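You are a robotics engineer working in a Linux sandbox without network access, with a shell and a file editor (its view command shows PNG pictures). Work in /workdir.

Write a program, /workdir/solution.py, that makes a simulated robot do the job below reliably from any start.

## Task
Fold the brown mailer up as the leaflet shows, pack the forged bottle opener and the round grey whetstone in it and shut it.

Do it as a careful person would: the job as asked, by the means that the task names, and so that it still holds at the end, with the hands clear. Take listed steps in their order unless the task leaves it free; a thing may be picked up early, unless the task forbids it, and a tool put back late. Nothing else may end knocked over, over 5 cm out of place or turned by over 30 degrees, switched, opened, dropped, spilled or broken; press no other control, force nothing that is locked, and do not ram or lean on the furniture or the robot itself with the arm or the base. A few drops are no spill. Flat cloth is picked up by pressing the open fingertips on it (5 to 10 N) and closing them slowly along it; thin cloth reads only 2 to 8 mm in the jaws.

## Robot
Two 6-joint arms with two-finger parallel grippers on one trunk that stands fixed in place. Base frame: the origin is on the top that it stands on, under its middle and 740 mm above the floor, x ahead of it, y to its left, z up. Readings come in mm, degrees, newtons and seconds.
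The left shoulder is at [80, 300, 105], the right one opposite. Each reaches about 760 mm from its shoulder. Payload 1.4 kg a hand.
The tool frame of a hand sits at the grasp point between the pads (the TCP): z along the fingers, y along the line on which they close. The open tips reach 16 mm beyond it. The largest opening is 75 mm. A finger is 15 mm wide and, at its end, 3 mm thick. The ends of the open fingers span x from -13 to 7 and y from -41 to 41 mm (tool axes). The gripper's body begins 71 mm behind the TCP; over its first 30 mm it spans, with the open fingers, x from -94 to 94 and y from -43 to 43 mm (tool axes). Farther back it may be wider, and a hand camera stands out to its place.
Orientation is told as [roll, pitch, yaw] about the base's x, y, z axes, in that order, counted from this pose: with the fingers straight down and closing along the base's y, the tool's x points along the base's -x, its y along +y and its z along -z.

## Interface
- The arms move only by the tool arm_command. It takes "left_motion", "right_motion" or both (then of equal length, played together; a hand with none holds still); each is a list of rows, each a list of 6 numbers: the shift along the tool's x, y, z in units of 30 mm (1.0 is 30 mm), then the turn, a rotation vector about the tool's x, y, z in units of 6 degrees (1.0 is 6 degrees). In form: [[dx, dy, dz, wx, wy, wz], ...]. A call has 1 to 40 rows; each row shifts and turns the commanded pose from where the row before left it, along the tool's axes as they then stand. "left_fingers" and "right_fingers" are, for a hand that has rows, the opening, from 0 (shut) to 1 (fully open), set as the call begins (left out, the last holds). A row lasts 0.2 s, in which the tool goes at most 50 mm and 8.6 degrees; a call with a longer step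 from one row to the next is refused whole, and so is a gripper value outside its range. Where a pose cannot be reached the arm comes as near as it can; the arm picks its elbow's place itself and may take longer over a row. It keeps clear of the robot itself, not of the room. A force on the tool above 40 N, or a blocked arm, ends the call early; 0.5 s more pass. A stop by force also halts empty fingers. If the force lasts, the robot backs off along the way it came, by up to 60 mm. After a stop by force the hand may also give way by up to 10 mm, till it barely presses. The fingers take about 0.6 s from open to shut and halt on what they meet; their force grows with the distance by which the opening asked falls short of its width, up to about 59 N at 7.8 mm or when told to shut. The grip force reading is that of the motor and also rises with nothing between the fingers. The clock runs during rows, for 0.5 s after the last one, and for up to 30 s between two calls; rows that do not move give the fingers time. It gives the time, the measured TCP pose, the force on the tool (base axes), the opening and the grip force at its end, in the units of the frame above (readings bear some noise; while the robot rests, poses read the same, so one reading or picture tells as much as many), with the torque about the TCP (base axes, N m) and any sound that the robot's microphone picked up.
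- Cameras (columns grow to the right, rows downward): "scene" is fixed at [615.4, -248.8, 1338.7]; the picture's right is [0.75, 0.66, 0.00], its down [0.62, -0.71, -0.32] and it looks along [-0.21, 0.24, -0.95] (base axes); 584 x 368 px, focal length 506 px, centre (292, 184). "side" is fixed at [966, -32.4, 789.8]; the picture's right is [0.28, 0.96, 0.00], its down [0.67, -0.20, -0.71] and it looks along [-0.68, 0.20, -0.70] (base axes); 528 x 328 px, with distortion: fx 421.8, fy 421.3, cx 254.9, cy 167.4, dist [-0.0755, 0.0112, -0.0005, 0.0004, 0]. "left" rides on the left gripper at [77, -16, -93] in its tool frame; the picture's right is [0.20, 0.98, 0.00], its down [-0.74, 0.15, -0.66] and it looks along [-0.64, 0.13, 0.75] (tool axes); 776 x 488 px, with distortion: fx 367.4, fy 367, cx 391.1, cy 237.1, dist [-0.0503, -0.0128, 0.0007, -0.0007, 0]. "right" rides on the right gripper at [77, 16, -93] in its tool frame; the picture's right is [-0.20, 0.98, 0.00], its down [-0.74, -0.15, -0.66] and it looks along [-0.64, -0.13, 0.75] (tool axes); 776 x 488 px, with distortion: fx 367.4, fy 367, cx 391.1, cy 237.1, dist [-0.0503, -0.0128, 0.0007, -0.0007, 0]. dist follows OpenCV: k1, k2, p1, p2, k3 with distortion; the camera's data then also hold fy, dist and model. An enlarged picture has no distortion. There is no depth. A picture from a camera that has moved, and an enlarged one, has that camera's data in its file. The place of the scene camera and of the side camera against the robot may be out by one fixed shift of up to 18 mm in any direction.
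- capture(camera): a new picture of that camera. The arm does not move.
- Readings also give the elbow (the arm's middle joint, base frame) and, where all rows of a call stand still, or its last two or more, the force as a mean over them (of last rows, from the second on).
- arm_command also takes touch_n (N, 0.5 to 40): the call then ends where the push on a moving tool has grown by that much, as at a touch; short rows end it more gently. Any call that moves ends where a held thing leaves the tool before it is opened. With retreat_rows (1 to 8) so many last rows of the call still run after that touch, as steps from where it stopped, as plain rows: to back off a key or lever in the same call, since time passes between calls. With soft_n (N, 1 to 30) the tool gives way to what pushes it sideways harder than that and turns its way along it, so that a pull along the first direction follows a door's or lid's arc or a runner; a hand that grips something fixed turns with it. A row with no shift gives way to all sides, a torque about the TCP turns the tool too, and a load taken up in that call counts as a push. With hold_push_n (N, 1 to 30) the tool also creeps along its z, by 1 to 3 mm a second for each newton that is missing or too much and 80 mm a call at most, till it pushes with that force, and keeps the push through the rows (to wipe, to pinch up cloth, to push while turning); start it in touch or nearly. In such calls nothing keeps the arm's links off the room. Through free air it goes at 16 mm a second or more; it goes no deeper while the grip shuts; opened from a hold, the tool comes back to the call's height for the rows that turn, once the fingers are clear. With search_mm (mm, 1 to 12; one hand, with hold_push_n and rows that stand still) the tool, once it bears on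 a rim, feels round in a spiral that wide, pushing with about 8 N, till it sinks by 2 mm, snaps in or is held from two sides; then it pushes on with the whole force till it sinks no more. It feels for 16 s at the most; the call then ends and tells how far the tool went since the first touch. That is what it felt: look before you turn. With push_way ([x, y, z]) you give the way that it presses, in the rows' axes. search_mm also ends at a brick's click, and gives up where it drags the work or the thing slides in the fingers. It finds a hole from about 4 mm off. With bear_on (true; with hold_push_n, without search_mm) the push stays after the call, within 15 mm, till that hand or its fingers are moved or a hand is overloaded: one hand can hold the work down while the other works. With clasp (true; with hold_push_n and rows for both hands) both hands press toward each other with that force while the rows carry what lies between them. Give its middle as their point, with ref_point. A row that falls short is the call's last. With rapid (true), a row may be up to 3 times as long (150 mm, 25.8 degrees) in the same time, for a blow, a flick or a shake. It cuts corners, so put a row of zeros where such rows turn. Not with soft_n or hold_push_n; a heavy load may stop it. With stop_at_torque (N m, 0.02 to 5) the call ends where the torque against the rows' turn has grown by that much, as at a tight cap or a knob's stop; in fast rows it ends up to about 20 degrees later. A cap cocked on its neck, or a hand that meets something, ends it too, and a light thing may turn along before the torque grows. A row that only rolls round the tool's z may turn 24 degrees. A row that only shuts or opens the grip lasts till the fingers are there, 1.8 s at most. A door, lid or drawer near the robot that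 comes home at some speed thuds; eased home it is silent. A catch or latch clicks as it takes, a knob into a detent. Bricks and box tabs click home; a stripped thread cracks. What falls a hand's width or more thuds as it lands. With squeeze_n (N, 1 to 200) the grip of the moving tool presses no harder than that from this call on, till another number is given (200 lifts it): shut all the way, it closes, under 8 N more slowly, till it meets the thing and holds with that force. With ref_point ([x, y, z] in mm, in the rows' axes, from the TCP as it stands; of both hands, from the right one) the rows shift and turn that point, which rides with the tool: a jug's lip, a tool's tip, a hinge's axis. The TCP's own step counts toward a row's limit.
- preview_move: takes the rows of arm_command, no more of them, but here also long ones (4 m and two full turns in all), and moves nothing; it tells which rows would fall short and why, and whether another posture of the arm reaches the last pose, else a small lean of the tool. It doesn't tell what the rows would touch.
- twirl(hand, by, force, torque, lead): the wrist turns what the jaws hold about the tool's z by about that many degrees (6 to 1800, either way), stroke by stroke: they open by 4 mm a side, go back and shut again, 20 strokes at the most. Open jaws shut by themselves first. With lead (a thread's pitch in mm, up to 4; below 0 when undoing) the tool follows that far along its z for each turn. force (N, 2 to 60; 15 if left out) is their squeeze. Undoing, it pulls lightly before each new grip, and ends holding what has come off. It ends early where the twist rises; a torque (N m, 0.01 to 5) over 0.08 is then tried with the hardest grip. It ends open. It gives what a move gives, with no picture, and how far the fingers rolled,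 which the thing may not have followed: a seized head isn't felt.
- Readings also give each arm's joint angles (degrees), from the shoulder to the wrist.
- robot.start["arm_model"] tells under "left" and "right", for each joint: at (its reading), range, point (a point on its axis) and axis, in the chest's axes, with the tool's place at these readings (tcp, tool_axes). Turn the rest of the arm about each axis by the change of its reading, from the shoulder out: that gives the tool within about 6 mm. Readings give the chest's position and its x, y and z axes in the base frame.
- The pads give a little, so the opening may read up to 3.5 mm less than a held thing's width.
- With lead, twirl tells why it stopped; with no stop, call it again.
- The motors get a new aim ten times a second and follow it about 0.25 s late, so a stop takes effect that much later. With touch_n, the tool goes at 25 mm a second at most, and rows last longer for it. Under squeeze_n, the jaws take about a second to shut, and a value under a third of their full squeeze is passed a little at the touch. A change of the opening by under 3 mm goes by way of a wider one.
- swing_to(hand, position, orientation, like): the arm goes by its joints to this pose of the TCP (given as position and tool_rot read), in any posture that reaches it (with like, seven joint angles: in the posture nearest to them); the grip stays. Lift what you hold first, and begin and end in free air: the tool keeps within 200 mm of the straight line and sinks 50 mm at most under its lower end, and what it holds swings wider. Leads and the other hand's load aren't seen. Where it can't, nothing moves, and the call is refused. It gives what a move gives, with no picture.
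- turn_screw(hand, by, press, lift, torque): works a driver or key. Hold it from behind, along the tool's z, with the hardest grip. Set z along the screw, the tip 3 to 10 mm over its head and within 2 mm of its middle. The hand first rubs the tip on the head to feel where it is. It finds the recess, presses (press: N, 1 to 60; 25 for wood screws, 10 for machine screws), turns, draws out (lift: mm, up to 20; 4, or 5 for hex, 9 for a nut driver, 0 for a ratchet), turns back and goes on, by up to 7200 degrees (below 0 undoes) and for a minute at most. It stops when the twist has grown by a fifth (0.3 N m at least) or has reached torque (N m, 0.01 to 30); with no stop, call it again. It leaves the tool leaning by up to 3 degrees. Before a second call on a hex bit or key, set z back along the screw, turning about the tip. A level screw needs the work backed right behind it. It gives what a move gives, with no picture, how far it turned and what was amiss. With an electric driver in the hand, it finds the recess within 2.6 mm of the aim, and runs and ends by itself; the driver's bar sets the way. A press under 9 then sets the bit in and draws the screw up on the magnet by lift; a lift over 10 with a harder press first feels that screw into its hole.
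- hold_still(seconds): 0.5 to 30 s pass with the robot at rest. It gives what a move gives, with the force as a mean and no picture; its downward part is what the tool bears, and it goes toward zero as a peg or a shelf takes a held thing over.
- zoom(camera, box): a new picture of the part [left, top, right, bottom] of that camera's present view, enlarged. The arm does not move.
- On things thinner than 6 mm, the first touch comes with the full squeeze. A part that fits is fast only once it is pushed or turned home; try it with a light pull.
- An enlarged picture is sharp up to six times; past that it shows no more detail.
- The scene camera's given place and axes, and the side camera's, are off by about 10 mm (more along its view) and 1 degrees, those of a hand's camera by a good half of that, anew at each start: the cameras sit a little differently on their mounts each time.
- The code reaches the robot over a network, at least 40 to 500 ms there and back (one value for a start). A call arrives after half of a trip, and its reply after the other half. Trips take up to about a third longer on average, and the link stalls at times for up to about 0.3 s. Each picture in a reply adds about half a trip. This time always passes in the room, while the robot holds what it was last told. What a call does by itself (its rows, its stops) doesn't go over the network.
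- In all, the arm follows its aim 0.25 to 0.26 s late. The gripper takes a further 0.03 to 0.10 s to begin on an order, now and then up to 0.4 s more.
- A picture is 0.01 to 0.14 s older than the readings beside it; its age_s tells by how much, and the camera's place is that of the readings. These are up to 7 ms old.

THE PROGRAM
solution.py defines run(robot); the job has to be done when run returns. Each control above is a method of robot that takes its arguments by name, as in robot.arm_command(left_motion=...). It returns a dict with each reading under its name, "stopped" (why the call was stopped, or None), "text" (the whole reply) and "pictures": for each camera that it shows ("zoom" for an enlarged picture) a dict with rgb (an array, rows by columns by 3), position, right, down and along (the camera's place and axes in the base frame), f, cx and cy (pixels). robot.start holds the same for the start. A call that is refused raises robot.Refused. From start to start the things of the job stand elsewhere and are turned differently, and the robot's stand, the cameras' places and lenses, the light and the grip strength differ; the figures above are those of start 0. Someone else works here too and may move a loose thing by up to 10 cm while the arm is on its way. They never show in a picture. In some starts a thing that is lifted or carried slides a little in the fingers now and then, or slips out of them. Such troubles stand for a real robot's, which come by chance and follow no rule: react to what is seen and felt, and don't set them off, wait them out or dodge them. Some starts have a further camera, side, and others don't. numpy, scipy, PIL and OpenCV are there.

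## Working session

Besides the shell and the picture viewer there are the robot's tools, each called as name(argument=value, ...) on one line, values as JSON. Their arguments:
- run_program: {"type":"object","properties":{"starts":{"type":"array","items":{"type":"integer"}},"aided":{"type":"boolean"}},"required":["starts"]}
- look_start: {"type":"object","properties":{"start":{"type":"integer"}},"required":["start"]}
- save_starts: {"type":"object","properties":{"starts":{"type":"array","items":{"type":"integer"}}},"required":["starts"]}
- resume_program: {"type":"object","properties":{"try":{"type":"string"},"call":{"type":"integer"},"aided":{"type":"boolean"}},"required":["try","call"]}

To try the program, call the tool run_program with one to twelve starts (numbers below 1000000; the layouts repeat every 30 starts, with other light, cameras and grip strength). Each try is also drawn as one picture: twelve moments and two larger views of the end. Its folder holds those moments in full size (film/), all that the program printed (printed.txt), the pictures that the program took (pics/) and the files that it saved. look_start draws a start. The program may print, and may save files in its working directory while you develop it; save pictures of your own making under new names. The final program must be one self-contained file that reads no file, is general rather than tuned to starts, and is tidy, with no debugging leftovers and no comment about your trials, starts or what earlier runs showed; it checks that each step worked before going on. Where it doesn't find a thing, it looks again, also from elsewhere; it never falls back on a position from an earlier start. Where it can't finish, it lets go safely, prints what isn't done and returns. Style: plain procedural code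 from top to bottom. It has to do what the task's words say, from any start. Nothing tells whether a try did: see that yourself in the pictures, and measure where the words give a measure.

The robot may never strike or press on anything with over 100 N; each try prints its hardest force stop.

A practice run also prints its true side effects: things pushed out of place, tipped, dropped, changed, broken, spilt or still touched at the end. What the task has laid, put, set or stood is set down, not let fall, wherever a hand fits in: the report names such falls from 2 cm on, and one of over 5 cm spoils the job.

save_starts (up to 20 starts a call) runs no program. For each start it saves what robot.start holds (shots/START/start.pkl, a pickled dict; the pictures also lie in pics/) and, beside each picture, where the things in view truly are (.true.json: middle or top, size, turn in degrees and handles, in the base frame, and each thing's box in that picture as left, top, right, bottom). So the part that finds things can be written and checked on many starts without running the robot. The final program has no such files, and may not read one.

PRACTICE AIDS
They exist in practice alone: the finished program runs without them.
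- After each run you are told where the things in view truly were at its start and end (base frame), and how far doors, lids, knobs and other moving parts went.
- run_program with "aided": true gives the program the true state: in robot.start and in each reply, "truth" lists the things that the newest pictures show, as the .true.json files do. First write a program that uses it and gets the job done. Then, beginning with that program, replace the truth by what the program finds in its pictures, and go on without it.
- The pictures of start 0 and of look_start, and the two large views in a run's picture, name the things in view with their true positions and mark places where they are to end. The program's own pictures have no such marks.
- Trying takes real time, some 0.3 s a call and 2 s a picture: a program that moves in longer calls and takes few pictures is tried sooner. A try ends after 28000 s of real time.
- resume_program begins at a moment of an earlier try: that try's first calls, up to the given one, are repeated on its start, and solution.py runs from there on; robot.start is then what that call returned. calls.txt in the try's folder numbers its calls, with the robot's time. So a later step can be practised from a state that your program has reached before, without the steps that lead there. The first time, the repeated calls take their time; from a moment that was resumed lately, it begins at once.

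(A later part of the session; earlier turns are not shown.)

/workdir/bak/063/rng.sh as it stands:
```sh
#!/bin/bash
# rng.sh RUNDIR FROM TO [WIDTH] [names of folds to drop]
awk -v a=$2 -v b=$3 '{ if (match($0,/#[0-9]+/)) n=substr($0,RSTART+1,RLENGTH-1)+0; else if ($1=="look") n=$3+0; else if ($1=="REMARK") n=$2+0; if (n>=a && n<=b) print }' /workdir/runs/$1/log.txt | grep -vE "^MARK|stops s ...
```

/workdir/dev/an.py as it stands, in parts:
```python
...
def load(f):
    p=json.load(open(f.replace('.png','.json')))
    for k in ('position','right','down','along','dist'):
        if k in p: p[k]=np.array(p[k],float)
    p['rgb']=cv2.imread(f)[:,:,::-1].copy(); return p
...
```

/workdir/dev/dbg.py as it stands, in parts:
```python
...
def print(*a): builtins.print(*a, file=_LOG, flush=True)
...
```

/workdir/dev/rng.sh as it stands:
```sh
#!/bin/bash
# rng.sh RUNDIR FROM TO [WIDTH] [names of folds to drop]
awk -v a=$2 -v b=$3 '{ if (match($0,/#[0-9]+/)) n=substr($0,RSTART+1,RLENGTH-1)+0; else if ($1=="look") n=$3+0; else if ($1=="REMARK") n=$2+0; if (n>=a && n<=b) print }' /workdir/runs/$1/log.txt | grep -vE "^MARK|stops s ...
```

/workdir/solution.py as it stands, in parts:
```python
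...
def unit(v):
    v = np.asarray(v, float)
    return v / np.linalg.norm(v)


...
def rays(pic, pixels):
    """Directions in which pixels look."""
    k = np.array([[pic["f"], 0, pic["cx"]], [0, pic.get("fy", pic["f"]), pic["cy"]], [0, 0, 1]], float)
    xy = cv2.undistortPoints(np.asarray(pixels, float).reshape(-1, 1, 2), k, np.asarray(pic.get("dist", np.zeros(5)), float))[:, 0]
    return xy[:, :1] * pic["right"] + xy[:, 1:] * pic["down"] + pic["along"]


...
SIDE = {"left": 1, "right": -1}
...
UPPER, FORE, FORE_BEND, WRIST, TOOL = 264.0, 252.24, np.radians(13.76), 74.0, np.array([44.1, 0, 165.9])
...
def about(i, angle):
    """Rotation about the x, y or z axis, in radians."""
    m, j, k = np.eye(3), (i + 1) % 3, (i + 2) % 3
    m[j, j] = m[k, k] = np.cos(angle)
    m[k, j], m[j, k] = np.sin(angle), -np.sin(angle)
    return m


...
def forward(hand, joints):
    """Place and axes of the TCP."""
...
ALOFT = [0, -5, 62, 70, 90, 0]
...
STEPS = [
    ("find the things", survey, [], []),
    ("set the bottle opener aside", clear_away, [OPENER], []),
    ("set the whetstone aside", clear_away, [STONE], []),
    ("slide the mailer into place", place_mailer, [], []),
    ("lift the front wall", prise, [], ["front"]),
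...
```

View /workdir/tmp/a.png

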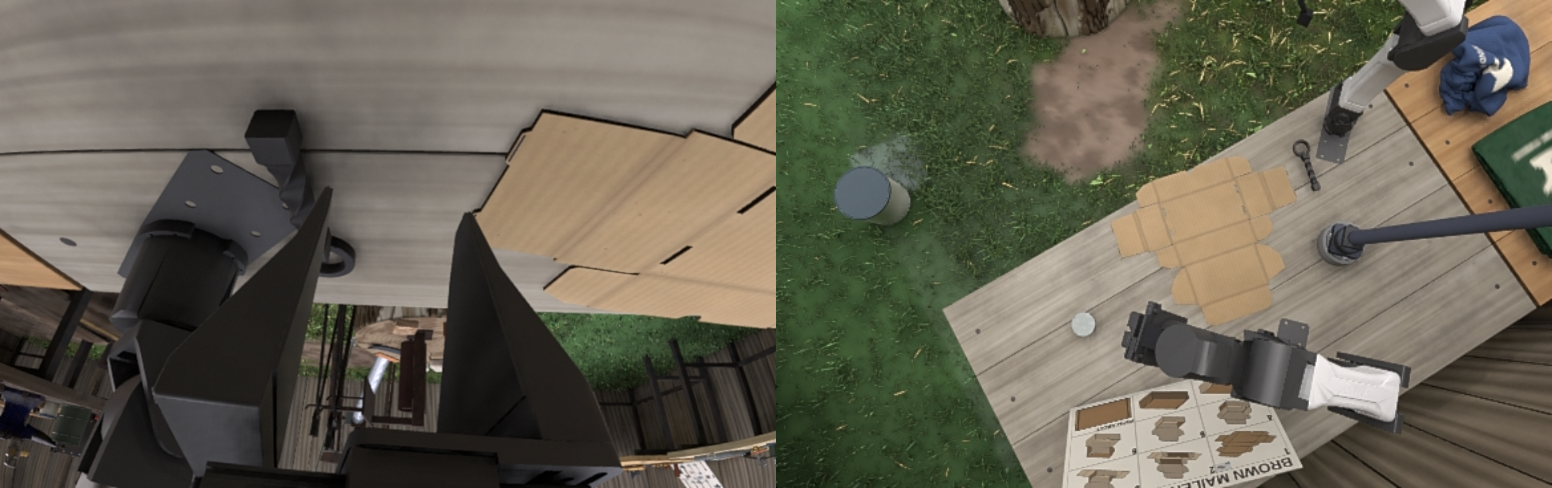

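```bash
cd /workdir && dev/rng.sh 068_start115 0 175 150 'fe|be|lid|tuck|wing|top|inner' | grep -v "^ look" | head -60; grep -E "^   (search|leaflet|blank|again)" runs/068_start115/log.txt | cut -c1-150
```

```text
 blank (array([325., -465., 65.]), (0.79670185))
 leaflet [520. -300. 312.] 0.9233101672785621 {'scene': array([25., 5., 0.]), 'side': array([10., -5., 0.])}
 search bottle opener (array([-4., -160., 240.]), (0.7929268))
 search whetstone (array([480., -660., 0.]), (0.70822054))
DONE find the things #11 | [344 -461 63] 
DONE set the bottle opener aside #11 | [344 -461 63] 
DONE set the whetstone aside #11 | [344 -461 63] 
slid #20 | [209 -71 33] 
slid #29 | [228 -41 34] 
 REMARK 30 ['stopped in row 4 (left hand): the force on the tool passed its limit at 40 N (the readings are from after the stop); the commanded pose i
 REMARK 31 ['stopped in row 5 (left hand): the force on the tool passed its limit at 40 N (the readings are from after the stop); the commanded pose i
Trouble: a move was stopped: stopped in row 5 (left hand): the force on the tool passed its limit at 40 N (the readings.
RETRY #31 | [228 -41 34] 
 again scene [243.7 -41.5 32.2] 0.62293226
slid #49 | [221 -33 4] 
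slid #58 | [216 -33 -14] 
slid #67 | [207 -31 -42] 
slid #77 | [192 0 -92] 
slid #89 | [224 -1 -92] 
DONE slide the mailer into place #89 | [224 -1 -92] 
 touched -0.4.5
 landed -2.5 #98 R [46 -79 1] w75 off [1 -1 1] | [224 -1 -92] 
 pinched 70.4 #99 R [46 -78 1] w69 off [1 -2 1] | [223 -1 -92] 
 pinched 70.4 #100 R [48 -78 -2] w69 off [3 -2 -1] | [223 -1 -92] 
 REMARK 101 ['stopped in row 17 (right hand): the force on the tool passed its limit at 40 N (the readings are from after the stop); the commanded pos
 rolled 65.6 #102 R [41 -70 23] w54 off [-4 -7 -2] | [224 -1 -92] front=14
 landed 1.6 #108 R [48 -74 3] w75 off [3 4 1] | [232 -1 -91] front=14
 pinched 69.4 #109 R [47 -73 4] w71 off [2 2 1] | [232 -1 -91] front=14
 pinched 69.4 #110 R [50 -73 0] w71 off [5 2 -2] | [232 -1 -91] front=15
 rolled 64.9 #111 R [45 -71 23] w54 off [0 -5 2] | [232 -1 -91] front=55
prised #114 R [48 -60 36] w75 off [-1 5 -4] | [237 -1 -90] front=25
DONE lift the front wall #114 | [237 -1 -90] front=25
met #121 R [14 -80 13] w40 off [-4 4 -4] | [237 -1 -90] front=26
drawn #122 R [12 -64 36] w40 off [-4 6 -2] | [237 -1 -90] 4.0 2 front=47
drawn #123 R [16 -40 54] w40 off [-9 -4 1] | [239 -2 -89] 7.0 5 back=6 front=70
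gripped #126 R [22 -54 31] w2 off [-3 4 -2] | [240 -3 -88] 3.0 1 front=77
nearer #128 R [20 -38 35] w2 off [-5 13 2] | [211 -6 -93] 6.0 3 back=3 front=86 
cranked #132 R [17 94 128] w2 off [-8 -5 -3] L [-59 99 -1] w0 off [-9 17 -3] | [276 -10 -92] 53.0 104 back=104 front=12 
 REMARK 133 ['the left forearm leant on something, up to 22 N', 'stopped in row 13 (left hand): the arm was blocked; the commanded pose is now the mea
Trouble: a move was stopped: stopped in row 13 (left hand): the arm was blocked; the commanded pose is now the measured.
RETRY #133 | [279 -10 -93] 55.0 99 back=98 front=18
 RANGE right [17.4 17.7 76.7 88.4 32.7 -60.2]
 RANGE left [16. 28. 81.1 87.7 58.5 -79.6]
 RANGE left [14.9 29. 76.9 91.5 58.9 -80.9]
 RANGE left [13.7 30.2 72.3 95.5 59.3 -82.1]
 RANGE left [12.6 31.7 67.3 99.6 59.7 -83.3]
 RANGE left [12.6 32. 64. 102.6 59.7 -83.3]
 RANGE left [12.6 32.5 60.3 105.7 59.7 -83.3]
 REMARK 139 ['the left forearm leant on something, up to 33 N', 'stopped in row 5 (left hand): the arm was blocked; the commanded pose is now the meas
 REMARK 140 ['the left forearm leant on something, up to 15 N', 'stopped in row 4 (left hand): the arm was blocked; the commanded pose is now the meas
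 again scene [247.6 -7.9 -86.4] 0.23081966
 again side [297.6 2.1 -104.4] 0.3219842
 REMARK 143 ['the left forearm leant on something, up to 14 N', 'stopped in row 4 (left hand): the arm was blocked; the commanded pose is now the meas
Trouble: a move was stopped: stopped in row 4 (left hand): the arm was blocked; the commanded pose is now the measured .
RETRY #143 | [257 -16 -86] 44.0 53 front=38
 RANGE right [9.3 9.1 77.5 90.7 45.2 -56.3]
 RANGE right [7.4 10.2 73.4 95.3 45. -58.9]
 RANGE right [5.5 11.7 69. 100.1 44.9 -61.5]
 RANGE right [5.5 13.1 64.1 103.6 44.9 -61.5]
 RANGE right [5.5 14.8 58.7 107.3 44.9 -61.5]
   blank (array([ 325., -465.,   65.]), np.float32(0.79670185))
   leaflet [ 520. -300.  312.] 0.9233101672785621 {'scene': array([25.,  5.,  0.]), 'side': array([10., -5.,  0.])}
   search bottle opener (array([  -4., -160.,  240.]), np.float32(0.7929268))
   search whetstone (array([ 480., -660.,    0.]), np.float32(0.70822054))
   again scene [243.7 -41.5  32.2] 0.62293226
   again scene [247.6  -7.9 -86.4] 0.23081966
   again side [ 297.6    2.1 -104.4] 0.3219842
   again scene [242.6  -2.9 -89.4] 0.3327163
   again scene [242.6 -12.9 -86.4] 0.41110137
```

View /workdir/runs/068_start115/film.png

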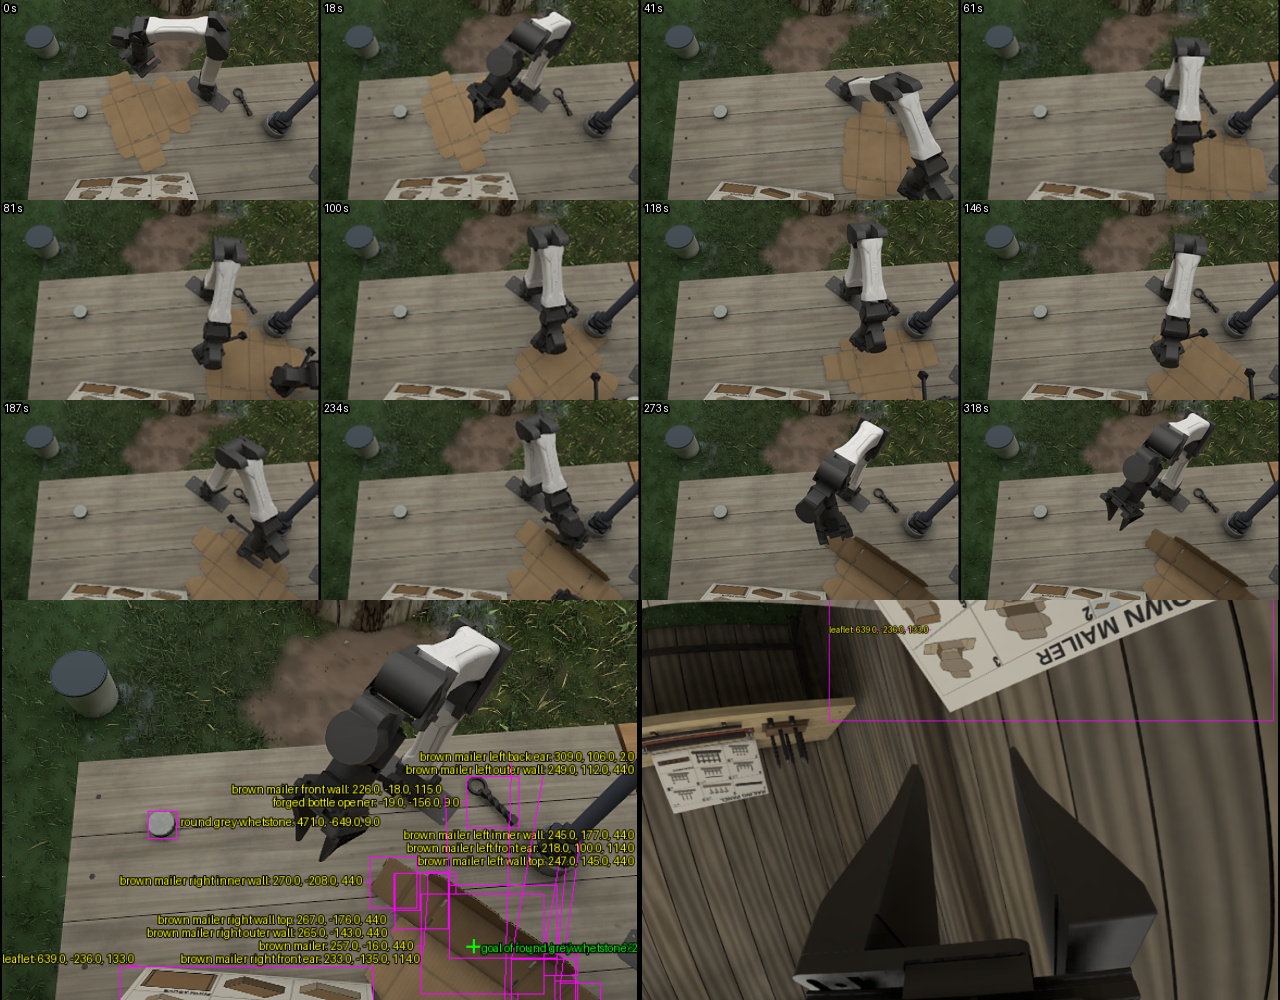

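```bash
cd /workdir && python3 - <<'EOF'
import cv2,numpy as np,glob,pickle
rows=[]
for s in (115,96):
    r=[]
    for c in ('side','left','right'):
        f=f'runs/068_start{s}/pics/000_{c}.png'; im=cv2.imread(f)
        r.append(cv2.resize(im,(560,352)) if im is not None else np.zeros((352,560,3),np.uint8))
    rows.append(np.hstack(r))
    L=pickle.load(open(f'runs/068_start{s}/log.pkl','rb'))
    for n in ((1,30,31,133,139,140,143) if s==115 else (1,38,61,62)):
        R=L[n-1][2] if 'left_position' in L[n-1][2] else L[n-1][3]['reply']
        print(s,n,'L',R['left_position'],R['left_tool_rot'],R['left_elbow'],R['left_contact_force'],'R',R['right_position'])
cv2.imwrite('tmp/a.png',np.vstack(rows))
EOF
```

```text
115 1 L [298.1, 243.2, 125.9] [-0.4, 0.1, -0.1] [96.1, 291.6, 369.8] [0.8, 0.1, 1.0] R [161.9, -542.2, 127.0]
115 30 L [345.5, 255.4, 341.2] [-9.7, -43.9, 4.3] [32.0, 302.4, 364.1] [-0.8, -0.9, -1.1] R [250.6, -90.5, 62.4]
115 31 L [361.7, 237.4, 325.2] [-10.3, -44.2, 3.7] [33.0, 303.9, 364.1] [0.0, -0.9, -0.2] R [253.3, -104.7, 62.2]
115 133 L [346.6, 158.0, 76.7] [-24.6, -26.2, -85.0] [197.0, 259.6, 338.0] [-1.3, -0.6, -0.5] R [312.1, -46.0, 142.2]
115 139 L [346.8, 162.5, 89.0] [-23.5, -25.0, -85.8] [190.2, 262.3, 344.7] [-1.3, -0.1, -0.3] R [331.0, -92.0, 199.2]
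115 140 L [346.6, 171.9, 102.8] [-22.7, -20.0, -79.4] [181.7, 263.2, 349.1] [0.0, -0.9, 0.5] R [346.1, -115.0, 214.3]
115 143 L [346.8, 181.2, 108.0] [-19.0, -20.8, -83.6] [169.9, 270.2, 347.4] [0.9, -0.7, 0.0] R [328.7, -143.7, 199.4]
96 1 L [161.5, 540.6, 127.4] [0.5, 0.2, 0.0] [70.0, 324.3, 366.8] [1.2, -0.6, 1.4] R [297.5, -243.2, 128.2]
96 38 L [289.3, 14.9, 18.8] [-9.9, -8.3, 8.2] [132.2, 226.3, 356.3] [1.8, -0.5, 1.6] R [324.9, -266.6, 348.8]
96 61 L [265.1, 37.3, 74.8] [-8.1, -4.4, 7.1] [110.6, 245.7, 363.4] [-0.6, 1.4, -0.9] R [356.1, -240.9, 338.2]
96 62 L [266.8, 37.7, 74.1] [-7.7, -4.3, 7.5] [114.7, 245.5, 361.8] [-0.7, 0.9, -1.3] R [361.4, -234.7, 330.3]
```

View /workdir/tmp/a.png

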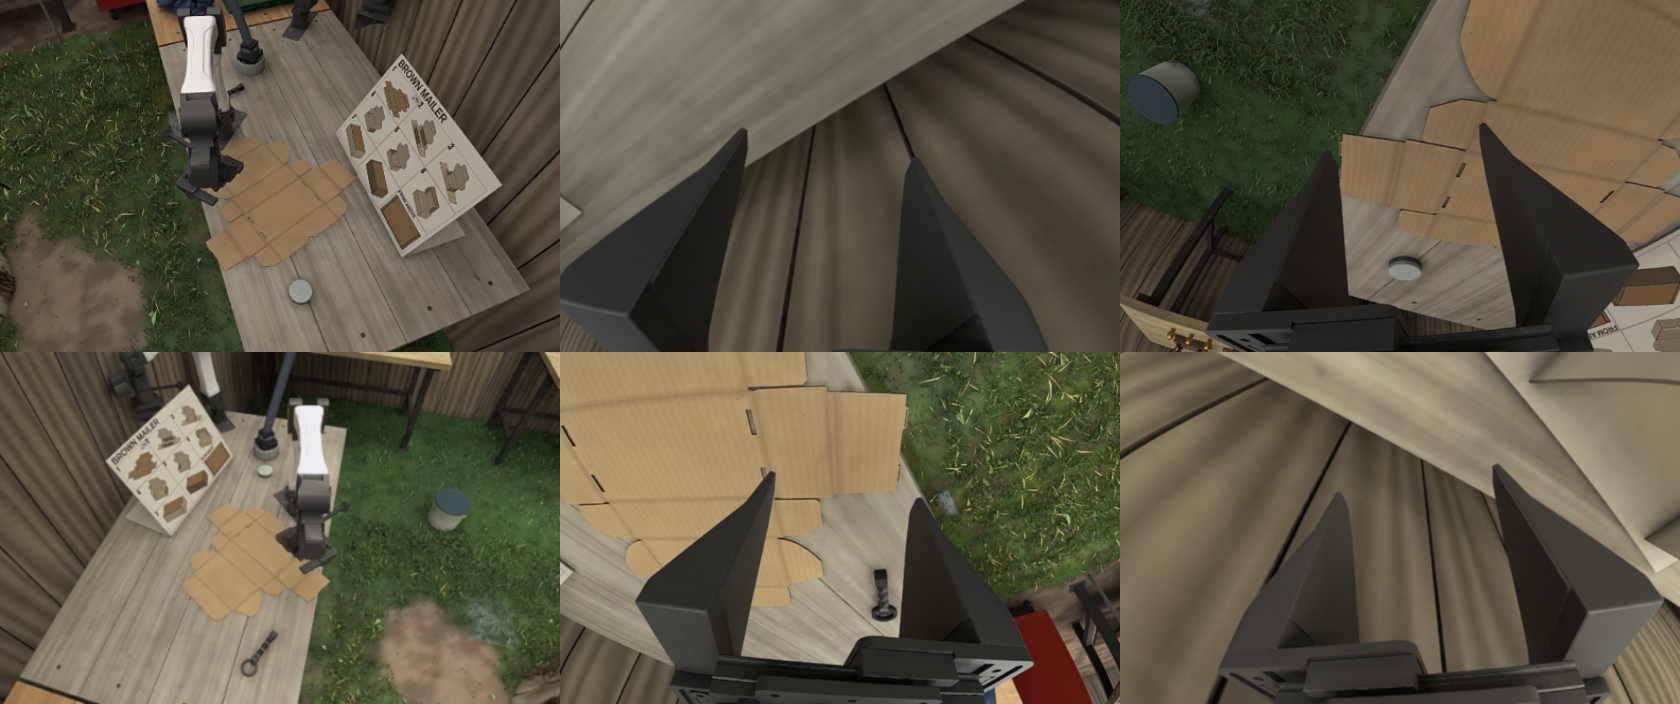

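```bash
cd /workdir && cat > tmp/w1.py <<'EOF'
import os,numpy as np,json,pickle,re,builtins
os.chdir('/workdir/tmp'); G={}; exec(open('/workdir/solution.py').read(),G); globals().update({k:v for k,v in G.items() if k!='print'})
np.set_printoptions(precision=2,suppress=True)
def line(run,cam,px,sc):
    pic={k:np.array(v) if isinstance(v,list) else v for k,v in json.load(open(f'/workdir/runs/{run}/pics/000_{cam}.json')).items()}
    d=rays(pic,np.array(px)*sc); P=pic['position']-d*pic['position'][2]/d[:,2:]; t=unit(P[-1]-P[0])[:2]; n=np.array([-t[1],t[0]]); n*=np.sign(n@P[0,:2]); print(run,cam,P[:,:2].round(0).tolist(),n,(P[:,:2]@n).round(0)); return n,n@P[0,:2]
w25=line('068_start115','left',[(30,266),(190,165),(465,2)],776/560)
line('068_start115','side',[(310,12),(530,290)],528/560)
w6=line('068_start96','right',[(120,5),(240,76),(370,145),(520,250)],776/560)
line('068_start96','side',[(20,325),(128,162)],528/560)
def pts(hand,q):
    p,a=forward(hand,q); s=SIDE[hand]; w=p-a@TOOL; link=about(2,-s*np.radians(q[0]))@about(1,np.radians(q[1:4].sum()))
    P=[(p+a@[x,y,z],0) for x,h,z in((0,41,16),(-94,43,-71),(-94,43,-92),(104,33,-86),(104,33,-122)) for y in(-h,h)]
    return P+[(w,36),(w-74*link[:,2],45),(w-75*link[:,0],32)]
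L=pickle.load(open('/workdir/runs/068_start99/log.pkl','rb')); log=open('/workdir/runs/068_start99/log.txt').read()
M=[0]+[int(x) for x in re.findall(r'MARK s\d+ (\d+)',log)]
for (n,c),hand in((w25,'left'),(w6,'right')):
    print(hand,n,c,'ALOFT',max(p[:2]@n+r for p,r in pts(hand,np.array(ALOFT,float)))-c,forward(hand,ALOFT)[0])
    for i in range(len(M)-1):
        v=[(round(max(p[:2]@n+r for p,r in pts(hand,np.delete(l[3]['reply'][hand+'_joint angles'],2)))-c),l[0]) for l in L[M[i]:M[i+1]]]
        if v: print('  ',STEPS[i][0],max(v),end=';')
    print()
EOF
python3 dev/build.py e30; python3 tmp/w1.py
```

```text
068_start115 left [[720.0, -135.0], [418.0, 165.0], [218.0, 362.0]] [0.7  0.71] [411. 411. 411.]
068_start115 side [[67.0, 392.0], [969.0, -413.0]] [0.67 0.75] [337. 337.]
068_start96 right [[224.0, -350.0], [297.0, -279.0], [393.0, -170.0], [658.0, 84.0]] [ 0.71 -0.71] [406. 407. 398. 406.]
068_start96 side [[968.0, 427.0], [560.0, 46.0]] [ 0.68 -0.73] [349. 349.]
left [0.7  0.71] 410.54811617858496 ALOFT 118.55321947315832 [394.84 300.   372.15]
   find the things (196, 2);   set the bottle opener aside (340, 29);   slide the mailer into place (116, 31);   lift the front wall (116, 81);   raise the front and back walls (127, 111);   turn the right ears in (-34, 144);   turn the left ears in (168, 154);   lock the right side wall (37, 205);   lock the left side wall (149, 213);   set the tray straight (-6, 255);   pack the bottle opener (349, 264);   pack the whetstone (376, 284);   crease the lid's wings (45, 311);   fold the right wing in (51, 336);   fold the left wing in (87, 345);   fold the tuck (44, 386);   shut the lid (47, 396);
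right [ 0.71 -0.71] 406.14147333031985 ALOFT 123.27422791748552 [ 394.84 -300.    372.15]
   find the things (202, 2);   set the bottle opener aside (126, 30);   slide the mailer into place (123, 39);   lift the front wall (-27, 67);   raise the front and back walls (80, 114);   turn the right ears in (165, 139);   turn the left ears in (-44, 159);   lock the right side wall (134, 167);   lock the left side wall (16, 246);   set the tray straight (16, 255);   pack the bottle opener (63, 276);   pack the whetstone (76, 297);   crease the lid's wings (36, 302);   fold the right wing in (78, 320);   fold the left wing in (37, 361);   fold the tuck (37, 364);   shut the lid (-29, 389);
```

```bash
cd /workdir && dev/rng.sh 068_start119 336 483 150 'fe|be|top|inner|outer|front' | grep -vE "^(swept|pinch|opened)" | head -75; echo ======; dev/rng.sh 068_start97 123 160 160 'fe|be|top|inner|outer|lid|tuck|wing' | head -24
```

```text
DONE fold the right wing in #336 | [261 11 -87] wing+=90 wing-=43
 look right 338 407 0.69 [251.3 3.4 -89.2](0)
holding #340 R [38 -51 32] w2 off [0 0 -2] | [259 12 -88] wing+=90 wing-=43 back=87
 look left 344 555 0.64 [250.1 3. -90. ] back=86(1) lid=-3(1) wing-=44(2)
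beside #344 L [-184 -12 147] w0 off [1 0 -3] | [259 12 -88] wing+=90 wing-=43 back=87
behind #345 L [-126 44 118] w0 off [0 0 -1] | [259 12 -88] wing-=43 back=87
dwelt #354 L [-57 53 116] w0 off [-4 3 -5] | [259 12 -88] lid=-3 wing-=157
 look left 357 554 0.62 [250.4 3. -90. ] lid=-5(1) wing-=42(1)
Trouble: the wing panel stands at only 42 degrees.
RETRY #357 | [259 12 -88] wing+=90 wing-=93 back=86
 RANGE left [-5.7 -20.5 102.9 89.5 51.2 -40.5]
 RANGE left [-5.7 -19.5 99.2 92.2 51.2 -40.5]
 again scene [255.4 13. -87. ] 0.7187134
 look left 369 547 0.66 [249.6 2.1 -90. ](1) back=86(0) wing-=42(1)
 look right 370 480 0.67 [251.3 4.5 -89.8](1) back=87(0) wing-=61(5)
 look right 372 361 0.62 [253.6 3.1 -89.6](0)
holding #374 R [38 -48 35] w2 off [0 1 2] | [261 12 -88] 3.0 1 wing+=90 wing-=93 back=86
 look left 378 522 0.58 [253.7 6.2 -89.8] back=87(1) lid=-5(1) wing-=61(3)
beside #378 L [-182 -19 146] w0 off [2 -3 -4] | [262 13 -88] wing+=90 wing-=93 back=86
behind #379 L [-123 32 117] w0 off [-1 -1 -1] | [262 13 -88] wing-=93 back=86
dwelt #388 L [-53 51 118] w0 off [1 2 -2] | [262 13 -88] lid=-3 wing-=153
 look left 391 567 0.64 [253.6 6.5 -89.7] lid=-5(1) wing-=93(1)
wing #391 L [-183 -15 147] w0 off [1 0 -3] | [262 13 -88] wing+=90 wing-=93 back=86
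DONE fold the left wing in #395 | [263 13 -89] wing+=90 wing-=93
 look left 397 179 0.49 [253.3 5.1 -90.1] 
 look right 400 350 0.82 [251.6 5.5 -90.6] back=87(1) lid=-3(1) tuck=1(2)
over #400 R [125 8 210] w34 off [0 1 -4] | [263 13 -89] wing+=90 wing-=93 back=86
astride #401 R [45 70 182] w34 off [0 0 1] | [263 13 -89] wing+=90 wing-=93 back=86
bent #403 R [41 18 160] w2 off [-4 -1 -3] | [262 13 -89] tuck=72 lid=12 wing+=90 wing-=93 back=91
 look right 408 82 0.94 [251.5 5.3 -90.7] back=89(2) lid=1(3) tuck=41(4)
above #408 R [32 61 220] w0 off [0 2 -3] | [260 12 -90] tuck=38 wing+=90 wing-=93 back=91
dwelt #417 R [37 17 138] w0 off [2 3 -1] | [260 13 -90] tuck=127 lid=3 wing+=90 wing-=93
off #418 R [123 -9 203] w0 off [-2 1 -2] | [260 13 -90] tuck=74 lid=4 wing+=90 wing-=93 back=91
 look left 420 496 0.61 [251.1 4. -90.7] back=91(1) lid=1(1) tuck=76(1)
tuck #420 R [122 -8 203] w0 off [-2 1 -1] | [261 12 -90] tuck=74 lid=4 wing+=90 wing-=93
DONE fold the tuck #420 | [261 12 -90] tuck=74 lid=4 wing+=90 wing-=93
 look left 422 479 0.59 [250.4 3.8 -90.9] back=91(1) lid=0(1) tuck=76(1)
 look right 423 314 0.75 [249. 3.9 -91.1] back=91(1) lid=1(2) tuck=74(1)
over #423 R [89 16 204] w22 off [-1 1 -3] | [261 12 -90] tuck=74 lid=4 wing+=90 wing-=93
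half #430 R [-2 -22 121] w22 off [-2 4 3] | [261 12 -90] tuck=80 lid=50 wing+=90 wing-=93 back=91
backed #432 L [4 67 40] w0 off [-1 8 -2] | [261 12 -90] tuck=80 lid=50 wing+=90 wing-=93 back=91
wide #434 R [-2 -27 108] w72 off [-2 9 -2] | [260 12 -90] tuck=74 lid=50 wing+=90 wing-=93 back=91
lid 58 #440 R [2 -18 99] w29 off [2 2 6] | [251 13 -87] tuck=129 lid=52 wing+=90 wing-=93 back=91
lid 65 #441 R [2 -21 94] w29 off [2 4 8] | [251 13 -87] tuck=130 lid=57 wing+=90 wing-=93 back=91
lid 71 #442 R [2 -24 85] w29 off [2 3 5] | [251 13 -87] tuck=131 lid=66 wing+=90 wing-=93 back=91
lid 76 #443 R [2 -25 82] w34 off [2 4 6] | [251 13 -87] tuck=126 lid=68 wing+=90 wing-=93 back=91
lid 85 4 #450 R [1 -45 64] w70 off [1 6 3] | [248 13 -87] tuck=97 lid=82 wing+=90 wing-=93 back=91
lid 90 4 #451 R [1 -46 54] w70 off [1 6 -1] | [248 13 -87] tuck=88 lid=91 wing+=90 wing-=93 back=91
lid 90 8 #452 R [1 -47 53] w70 off [1 4 -2] | [248 13 -87] tuck=88 lid=91 wing+=90 wing-=93 back=91
 look left 457 422 0.71 [238.4 6.2 -87.7] lid=90(1)
 look right 458 302 0.66 [233.5 5.3 -88.5] lid=84(0)
free #458 R [192 -3 94] w70 off [0 -2 -2] | [248 13 -87] wing+=90 wing-=93
Trouble: the lid does not look shut.
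RETRY #458 | [248 13 -87] wing+=90 wing-=93
 again scene [248.5 15.3 -85.5] 0.8951409
 look left 470 537 0.82 [237. -0.4 -88.4](0) back=90(1) lid=90(1) tuck=85(1)
 look right 471 319 0.71 [236.2 0.3 -88.4](0) back=88(0) lid=91(1) tuck=84(1)
 look left 473 506 0.82 [235.6 1.1 -88.2] back=90(0) lid=90(1) tuck=84(1)
lid 85 4 #475 R [9 -56 53] w70 off [9 -5 -8] | [248 13 -87] tuck=88 lid=91 wing+=90 wing-=93 back=91
lid 90 4 #476 R [9 -56 52] w70 off [9 -5 -3] | [248 13 -87] tuck=88 lid=91 wing+=90 wing-=93 back=91
lid 90 8 #477 R [9 -58 51] w70 off [9 -6 -4] | [248 13 -87] tuck=88 lid=91 wing+=90 wing-=93 back=91
 look left 482 444 0.80 [236.9 -0.6 -88.3] lid=90(0)
 look right 483 364 0.73 [236.2 2.3 -88.2] lid=90(0)
free #483 R [190 -8 94] w70 off [-2 -2 -2] | [249 13 -87] wing+=90 wing-=93
DONE shut the lid #483 | [249 13 -87] wing+=90 wing-=93
======
 look left 125 488 0.74 [227. 0.6 -90.1] 
 look right 128 362 0.45 [229.4 1.2 -89.5] front=23(1)
met #129 R [20 -84 12] w40 off [3 1 -3] | [232 0 -90] front=22
drawn #130 R [19 -72 33] w40 off [3 0 -3] | [232 0 -90] front=44
drawn #131 R [22 -43 53] w40 off [-3 -7 0] | [232 0 -89] front=78
 REMARK 132 ['stopped in row 1 (left hand): the force on the tool passed its limit at 40 N (the readings are from after the stop); the commanded pose is now the
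gripped #135 R [21 -45 40] w2 off [-4 13 7] | [251 -2 -89] front=75
nearer #137 R [18 -28 43] w2 off [-7 22 10] | [222 2 -92] 3.0 1 front=87
 look left 139 FAILED
cranked #141 R [24 89 136] w2 off [-1 -10 6] L [-53 86 3] w0 off [-3 4 1] | [268 -1 -90] 53.0 81 front=39 back=81
left #142 R [31 109 124] w2 off [6 11 -6] | [318 -11 -90] 48.0 53 front=60 back=51
over #143 R [31 136 113] w2 off [6 14 -6] | [346 -10 -90] 42.0 46 front=72 back=46
over #144 R [29 152 101] w2 off [4 9 -3] | [362 -6 -89] 36.0 41 front=84 back=40
over #145 R [29 166 85] w2 off [4 7 -2] | [378 -5 -89] 29.0 32 front=99 back=36
over #146 R [33 179 62] w2 off [8 12 -15] | [397 -9 -88] 19.0 16 front=114 back=36
 REMARK 148 ['stopped in row 22 (right hand): the force on the tool passed its limit at 40 N (the readings are from after the stop); the commanded pose is now t
flat #149 R [19 -44 43] w2 off [-6 6 9] | [203 1 -91] front=91 back=35
 look left 152 442 0.58 [230.6 3.2 -89.6] back=71(5)(4)
free #155 | [231 2 -89] front=67 back=35
 look right 156 537 0.54 [227.2 -1.2 -90.2] front=45(6) back=33(1)
Trouble: the back panel stands at only 33 degrees.
RETRY #156 | [231 2 -89] front=67 back=35
 again scene [227.2 -11.2 -90.2] 0.73644924
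```

```bash
cd /workdir; wc -l dev/*.py; cat dev/head.py dev/model.py
```

```text
    12 dev/an.py
   253 dev/arm.py
    28 dev/build.py
   420 dev/carry.py
    34 dev/clear.py
    56 dev/dbg.py
    29 dev/dry.py
    22 dev/e1.py
    16 dev/e10.py
     4 dev/e11.py
     7 dev/e12.py
    15 dev/e13.py
    45 dev/e14.py
    26 dev/e15.py
     6 dev/e16.py
     5 dev/e17.py
    20 dev/e18.py
    11 dev/e19.py
    17 dev/e2.py
     6 dev/e20.py
    22 dev/e21.py
    22 dev/e22.py
    11 dev/e23.py
     4 dev/e24.py
    10 dev/e25.py
    17 dev/e26.py
    15 dev/e27.py
     6 dev/e28.py
    32 dev/e29.py
    17 dev/e3.py
     6 dev/e30.py
     5 dev/e31.py
     2 dev/e32.py
     8 dev/e33.py
     6 dev/e34.py
     6 dev/e35.py
    14 dev/e36.py
    30 dev/e4.py
    15 dev/e5.py
    13 dev/e6.py
    16 dev/e7.py
    21 dev/e8.py
    17 dev/e9.py
   133 dev/find.py
   136 dev/fit.py
   100 dev/fit_old.py
   342 dev/fold.py
    43 dev/ft.py
     6 dev/head.py
   248 dev/job.py
    24 dev/kin.py
    98 dev/lib0.py
   104 dev/main.py
   135 dev/model.py
   133 dev/model_old.py
    37 dev/opt.py
   171 dev/pack.py
    12 dev/rep.py
    12 dev/rl.py
   143 dev/see.py
    20 dev/selfc.py
    48 dev/selffit.py
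     9 dev/sheet.py
   160 dev/sim.py
    36 dev/tidy.py
    27 dev/util.py
    24 dev/vt.py
     8 dev/where.py
    24 dev/wrap.py
  3580 total
"""Folds the mailer, packs the bottle opener and the whetstone in it and shuts it.

A model of the mailer's cut is fitted to the hand cameras' pictures before each touch. That gives the mailer's
place, the angles of its folds and the errors of the arms' readings. Lengths are in mm and angles in degrees;
most waypoints are given in the box's frame, and s is +1 for the right hand's side and -1 for the left's.
"""
from contextlib import suppress
from itertools import chain, product

import numpy as np
import cv2
from scipy.optimize import least_squares
from scipy.spatial import cKDTree
from scipy.spatial.transform import Rotation


def spin(axis, degrees):
    """Rotation matrix about an axis."""
    axis = np.asarray(axis, float)
    return Rotation.from_rotvec(axis / np.linalg.norm(axis) * np.radians(degrees)).as_matrix()


def unit(v):
    v = np.asarray(v, float)
    return v / np.linalg.norm(v)


def mirrored(half):
    """A whole outline from its half on the +x side."""
    return half + [(-x, y) for x, y in reversed(half)]


# The mailer's cut, lying flat: x along the box, y toward the lid. A panel has a
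# parent, a point on its crease, the way it lies from that crease, and an outline.
CARD = 3.0
PANELS = {
    "base": (None, (0, 0), (0, 1), mirrored([(98.3, -52.5), (98.3, 52.5)])),
    "front": ("base", (0, -52.5), (0, -1), mirrored([(95.2, -111.1), (95.2, -52.5)])),
    "back": ("base", (0, 52.5), (0, 1), mirrored([(95.2, 52.5), (95.2, 111.4)])),
    "lid": ("back", (0, 111.4), (0, 1), mirrored([(87.6, 111.4), (87.6, 213.3)])),
    "tuck": ("lid", (0, 213.3), (0, 1), mirrored(
        [(82.4, 213.3), (82.4, 245), (80.4, 254), (74.5, 261.5), (61.5, 265.5)])),
}
EAR = [(95.2, 55.5), (139.7, 55.8), (142.9, 58.9), (142.9, 93.2), (118.2, 107.5), (95.2, 109)]
for tag, sx in (("+", 1), ("-", -1)):
    for name, parent, crease, outline in (
            ("front ear", "front", 95.2, [(x, -y) for x, y in reversed(EAR)]),
            ("back ear", "back", 95.2, EAR),
            ("outer", "base", 98.3, [(98.3, -53.4), (157.4, -53.5), (157.4, 53.5), (98.3, 53.4)]),
            ("top", "outer" + tag, 157.4, [(157.4, -49.6), (164.1, -49.3), (164.1, 49.3), (157.4, 49.6)]),
            ("inner", "top" + tag, 164.1, [(164.1, -49.3), (220.5, -46.5), (220.5, 46.5), (164.1, 49.3)]),
            ("wing", "lid", 87.6, [(87.6, 114), (96.5, 115.3), (111.4, 124.2), (124.8, 138.6),
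                                   (136.6, 157.1), (136.7, 188.3), (87.6, 206.1)])):
        PANELS[name + tag] = (parent, (sx * crease, 0), (sx, 0), [(sx * x, y) for x, y in outline][::sx])
NAMES = list(PANELS)
SLOTS = [[(sx * 89.2, sy * 16.5), (sx * 94, sy * 16.5), (sx * 94, sy * 38.5), (sx * 89.2, sy * 38.5)][::-sx * sy]
         for sx in (1, -1) for sy in (1, -1)]
NOTCH = [(-10.8 * np.cos(a), -111.1 + 10.8 * np.sin(a)) for a in np.linspace(0.1, np.pi - 0.1, 6)]


def panel_frames(folds):
    """Each panel's turn and shift from the flat cut, for fold angles in degrees."""
    turns, shifts = np.tile(np.eye(3), (len(NAMES), 1, 1)), np.zeros((len(NAMES), 3))
    for i, name in enumerate(NAMES[1:], 1):
        parent, (px, py), (dx, dy), _ = PANELS[name]
        j, a = NAMES.index(parent), np.radians(folds.get(name, 0.0))
        k = np.array([[0, 0, -dx], [0, 0, -dy], [dx, dy, 0.0]])
        turn = np.eye(3) + np.sin(a) * k + (1 - np.cos(a)) * k @ k
        pivot = np.array([px, py, CARD / 2])
        turns[i], shifts[i] = turns[j] @ turn, shifts[j] + turns[j] @ (pivot - turn @ pivot)
    return turns, shifts


def inside(name, xy, margin=0.0):
    """Which flat points lie within a panel's outline."""
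    a = np.array(PANELS[name][3], float)
    e = np.roll(a, -1, 0) - a
    n = np.stack([e[:, 1], -e[:, 0]], 1) / np.linalg.norm(e, axis=1)[:, None]
    return np.all(xy @ n.T - np.sum(a * n, 1) < margin, axis=-1)


def edge_samples(step):
    """Points along cut edges and creases: panel, place, outward normal, panel beyond a crease or -1."""
    rows = []
    loops = [(i, PANELS[name][3] + PANELS[name][3][:1]) for i, name in enumerate(NAMES)]
    loops += [(0, slot + slot[:1]) for slot in SLOTS] + [(1, NOTCH)]
    for i, loop in loops:
        joined = [j for j, other in enumerate(NAMES) if PANELS[other][0] == NAMES[i] or PANELS[NAMES[i]][0] == other]
        for a, b in zip(np.array(loop[:-1], float), np.array(loop[1:], float)):
            length = np.linalg.norm(b - a)
            normal = np.array([b[1] - a[1], a[0] - b[0]]) / length
            count = int(round(length / step))
            for t in (np.arange(count) + 0.5) / max(count, 1):
                p = a + t * (b - a)
                beyond = [j for j in joined if inside(NAMES[j], p + 0.7 * normal)]
                if NAMES[i] != "front" or loop is NOTCH or p[1] > -110 or abs(p[0]) > 12:
                    rows.append((i, *p, *normal, beyond[0] if beyond else -1))
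    rows = np.array(rows)
    return rows[:, 0].astype(int), rows[:, 1:3], rows[:, 3:5], rows[:, 5].astype(int)


def project(pic, points):
    """Pixels of points, and their depths."""
    d = (np.asarray(points, float) - pic["position"]) @ np.stack([pic["right"], pic["down"], pic["along"]], 1)
    z = np.maximum(d[..., 2], 1e-3)
    x, y = d[..., 0] / z, d[..., 1] / z
    if "dist" in pic:
        k1, k2, p1, p2, k3 = pic["dist"]
        r2 = np.minimum(x * x + y * y, 2.2)
        k = 1 + r2 * (k1 + r2 * (k2 + r2 * k3))
        x, y = x * k + 2 * p1 * x * y + p2 * (r2 + 2 * x * x), y * k + p1 * (r2 + 2 * y * y) + 2 * p2 * x * y
    return np.stack([pic["cx"] + pic["f"] * x, pic["cy"] + pic.get("fy", pic["f"]) * y], -1), d[..., 2]


def rays(pic, pixels):
    """Directions in which pixels look."""
    k = np.array([[pic["f"], 0, pic["cx"]], [0, pic.get("fy", pic["f"]), pic["cy"]], [0, 0, 1]], float)
    xy = cv2.undistortPoints(np.asarray(pixels, float).reshape(-1, 1, 2), k, np.asarray(pic.get("dist", np.zeros(5)), float))[:, 0]
    return xy[:, :1] * pic["right"] + xy[:, 1:] * pic["down"] + pic["along"]


def moved(pic, turn, shift, about):
    """The picture with its camera turned about a point and shifted."""
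    out = dict(pic)
    out["position"] = about + turn @ (pic["position"] - about) + shift
    for key in ("right", "down", "along"):
        out[key] = turn @ pic[key]
    return out


def sample(image, uv):
    """Values of an image at pixels of any shape."""
    flat = uv.reshape(-1, uv.shape[-2], 2).astype(np.float32)
    out = cv2.remap(image, flat[..., 0], flat[..., 1], cv2.INTER_LINEAR, borderMode=cv2.BORDER_REPLICATE)
    return out.reshape(uv.shape[:-1] + image.shape[2:])


def tint(rgb):
    """Log brightness and two log colour ratios."""
    g = np.log(rgb.astype(np.float32) + 6)
    return np.stack([g.mean(-1), g[..., 0] - g[..., 1], g[..., 1] - g[..., 2]], -1)
```

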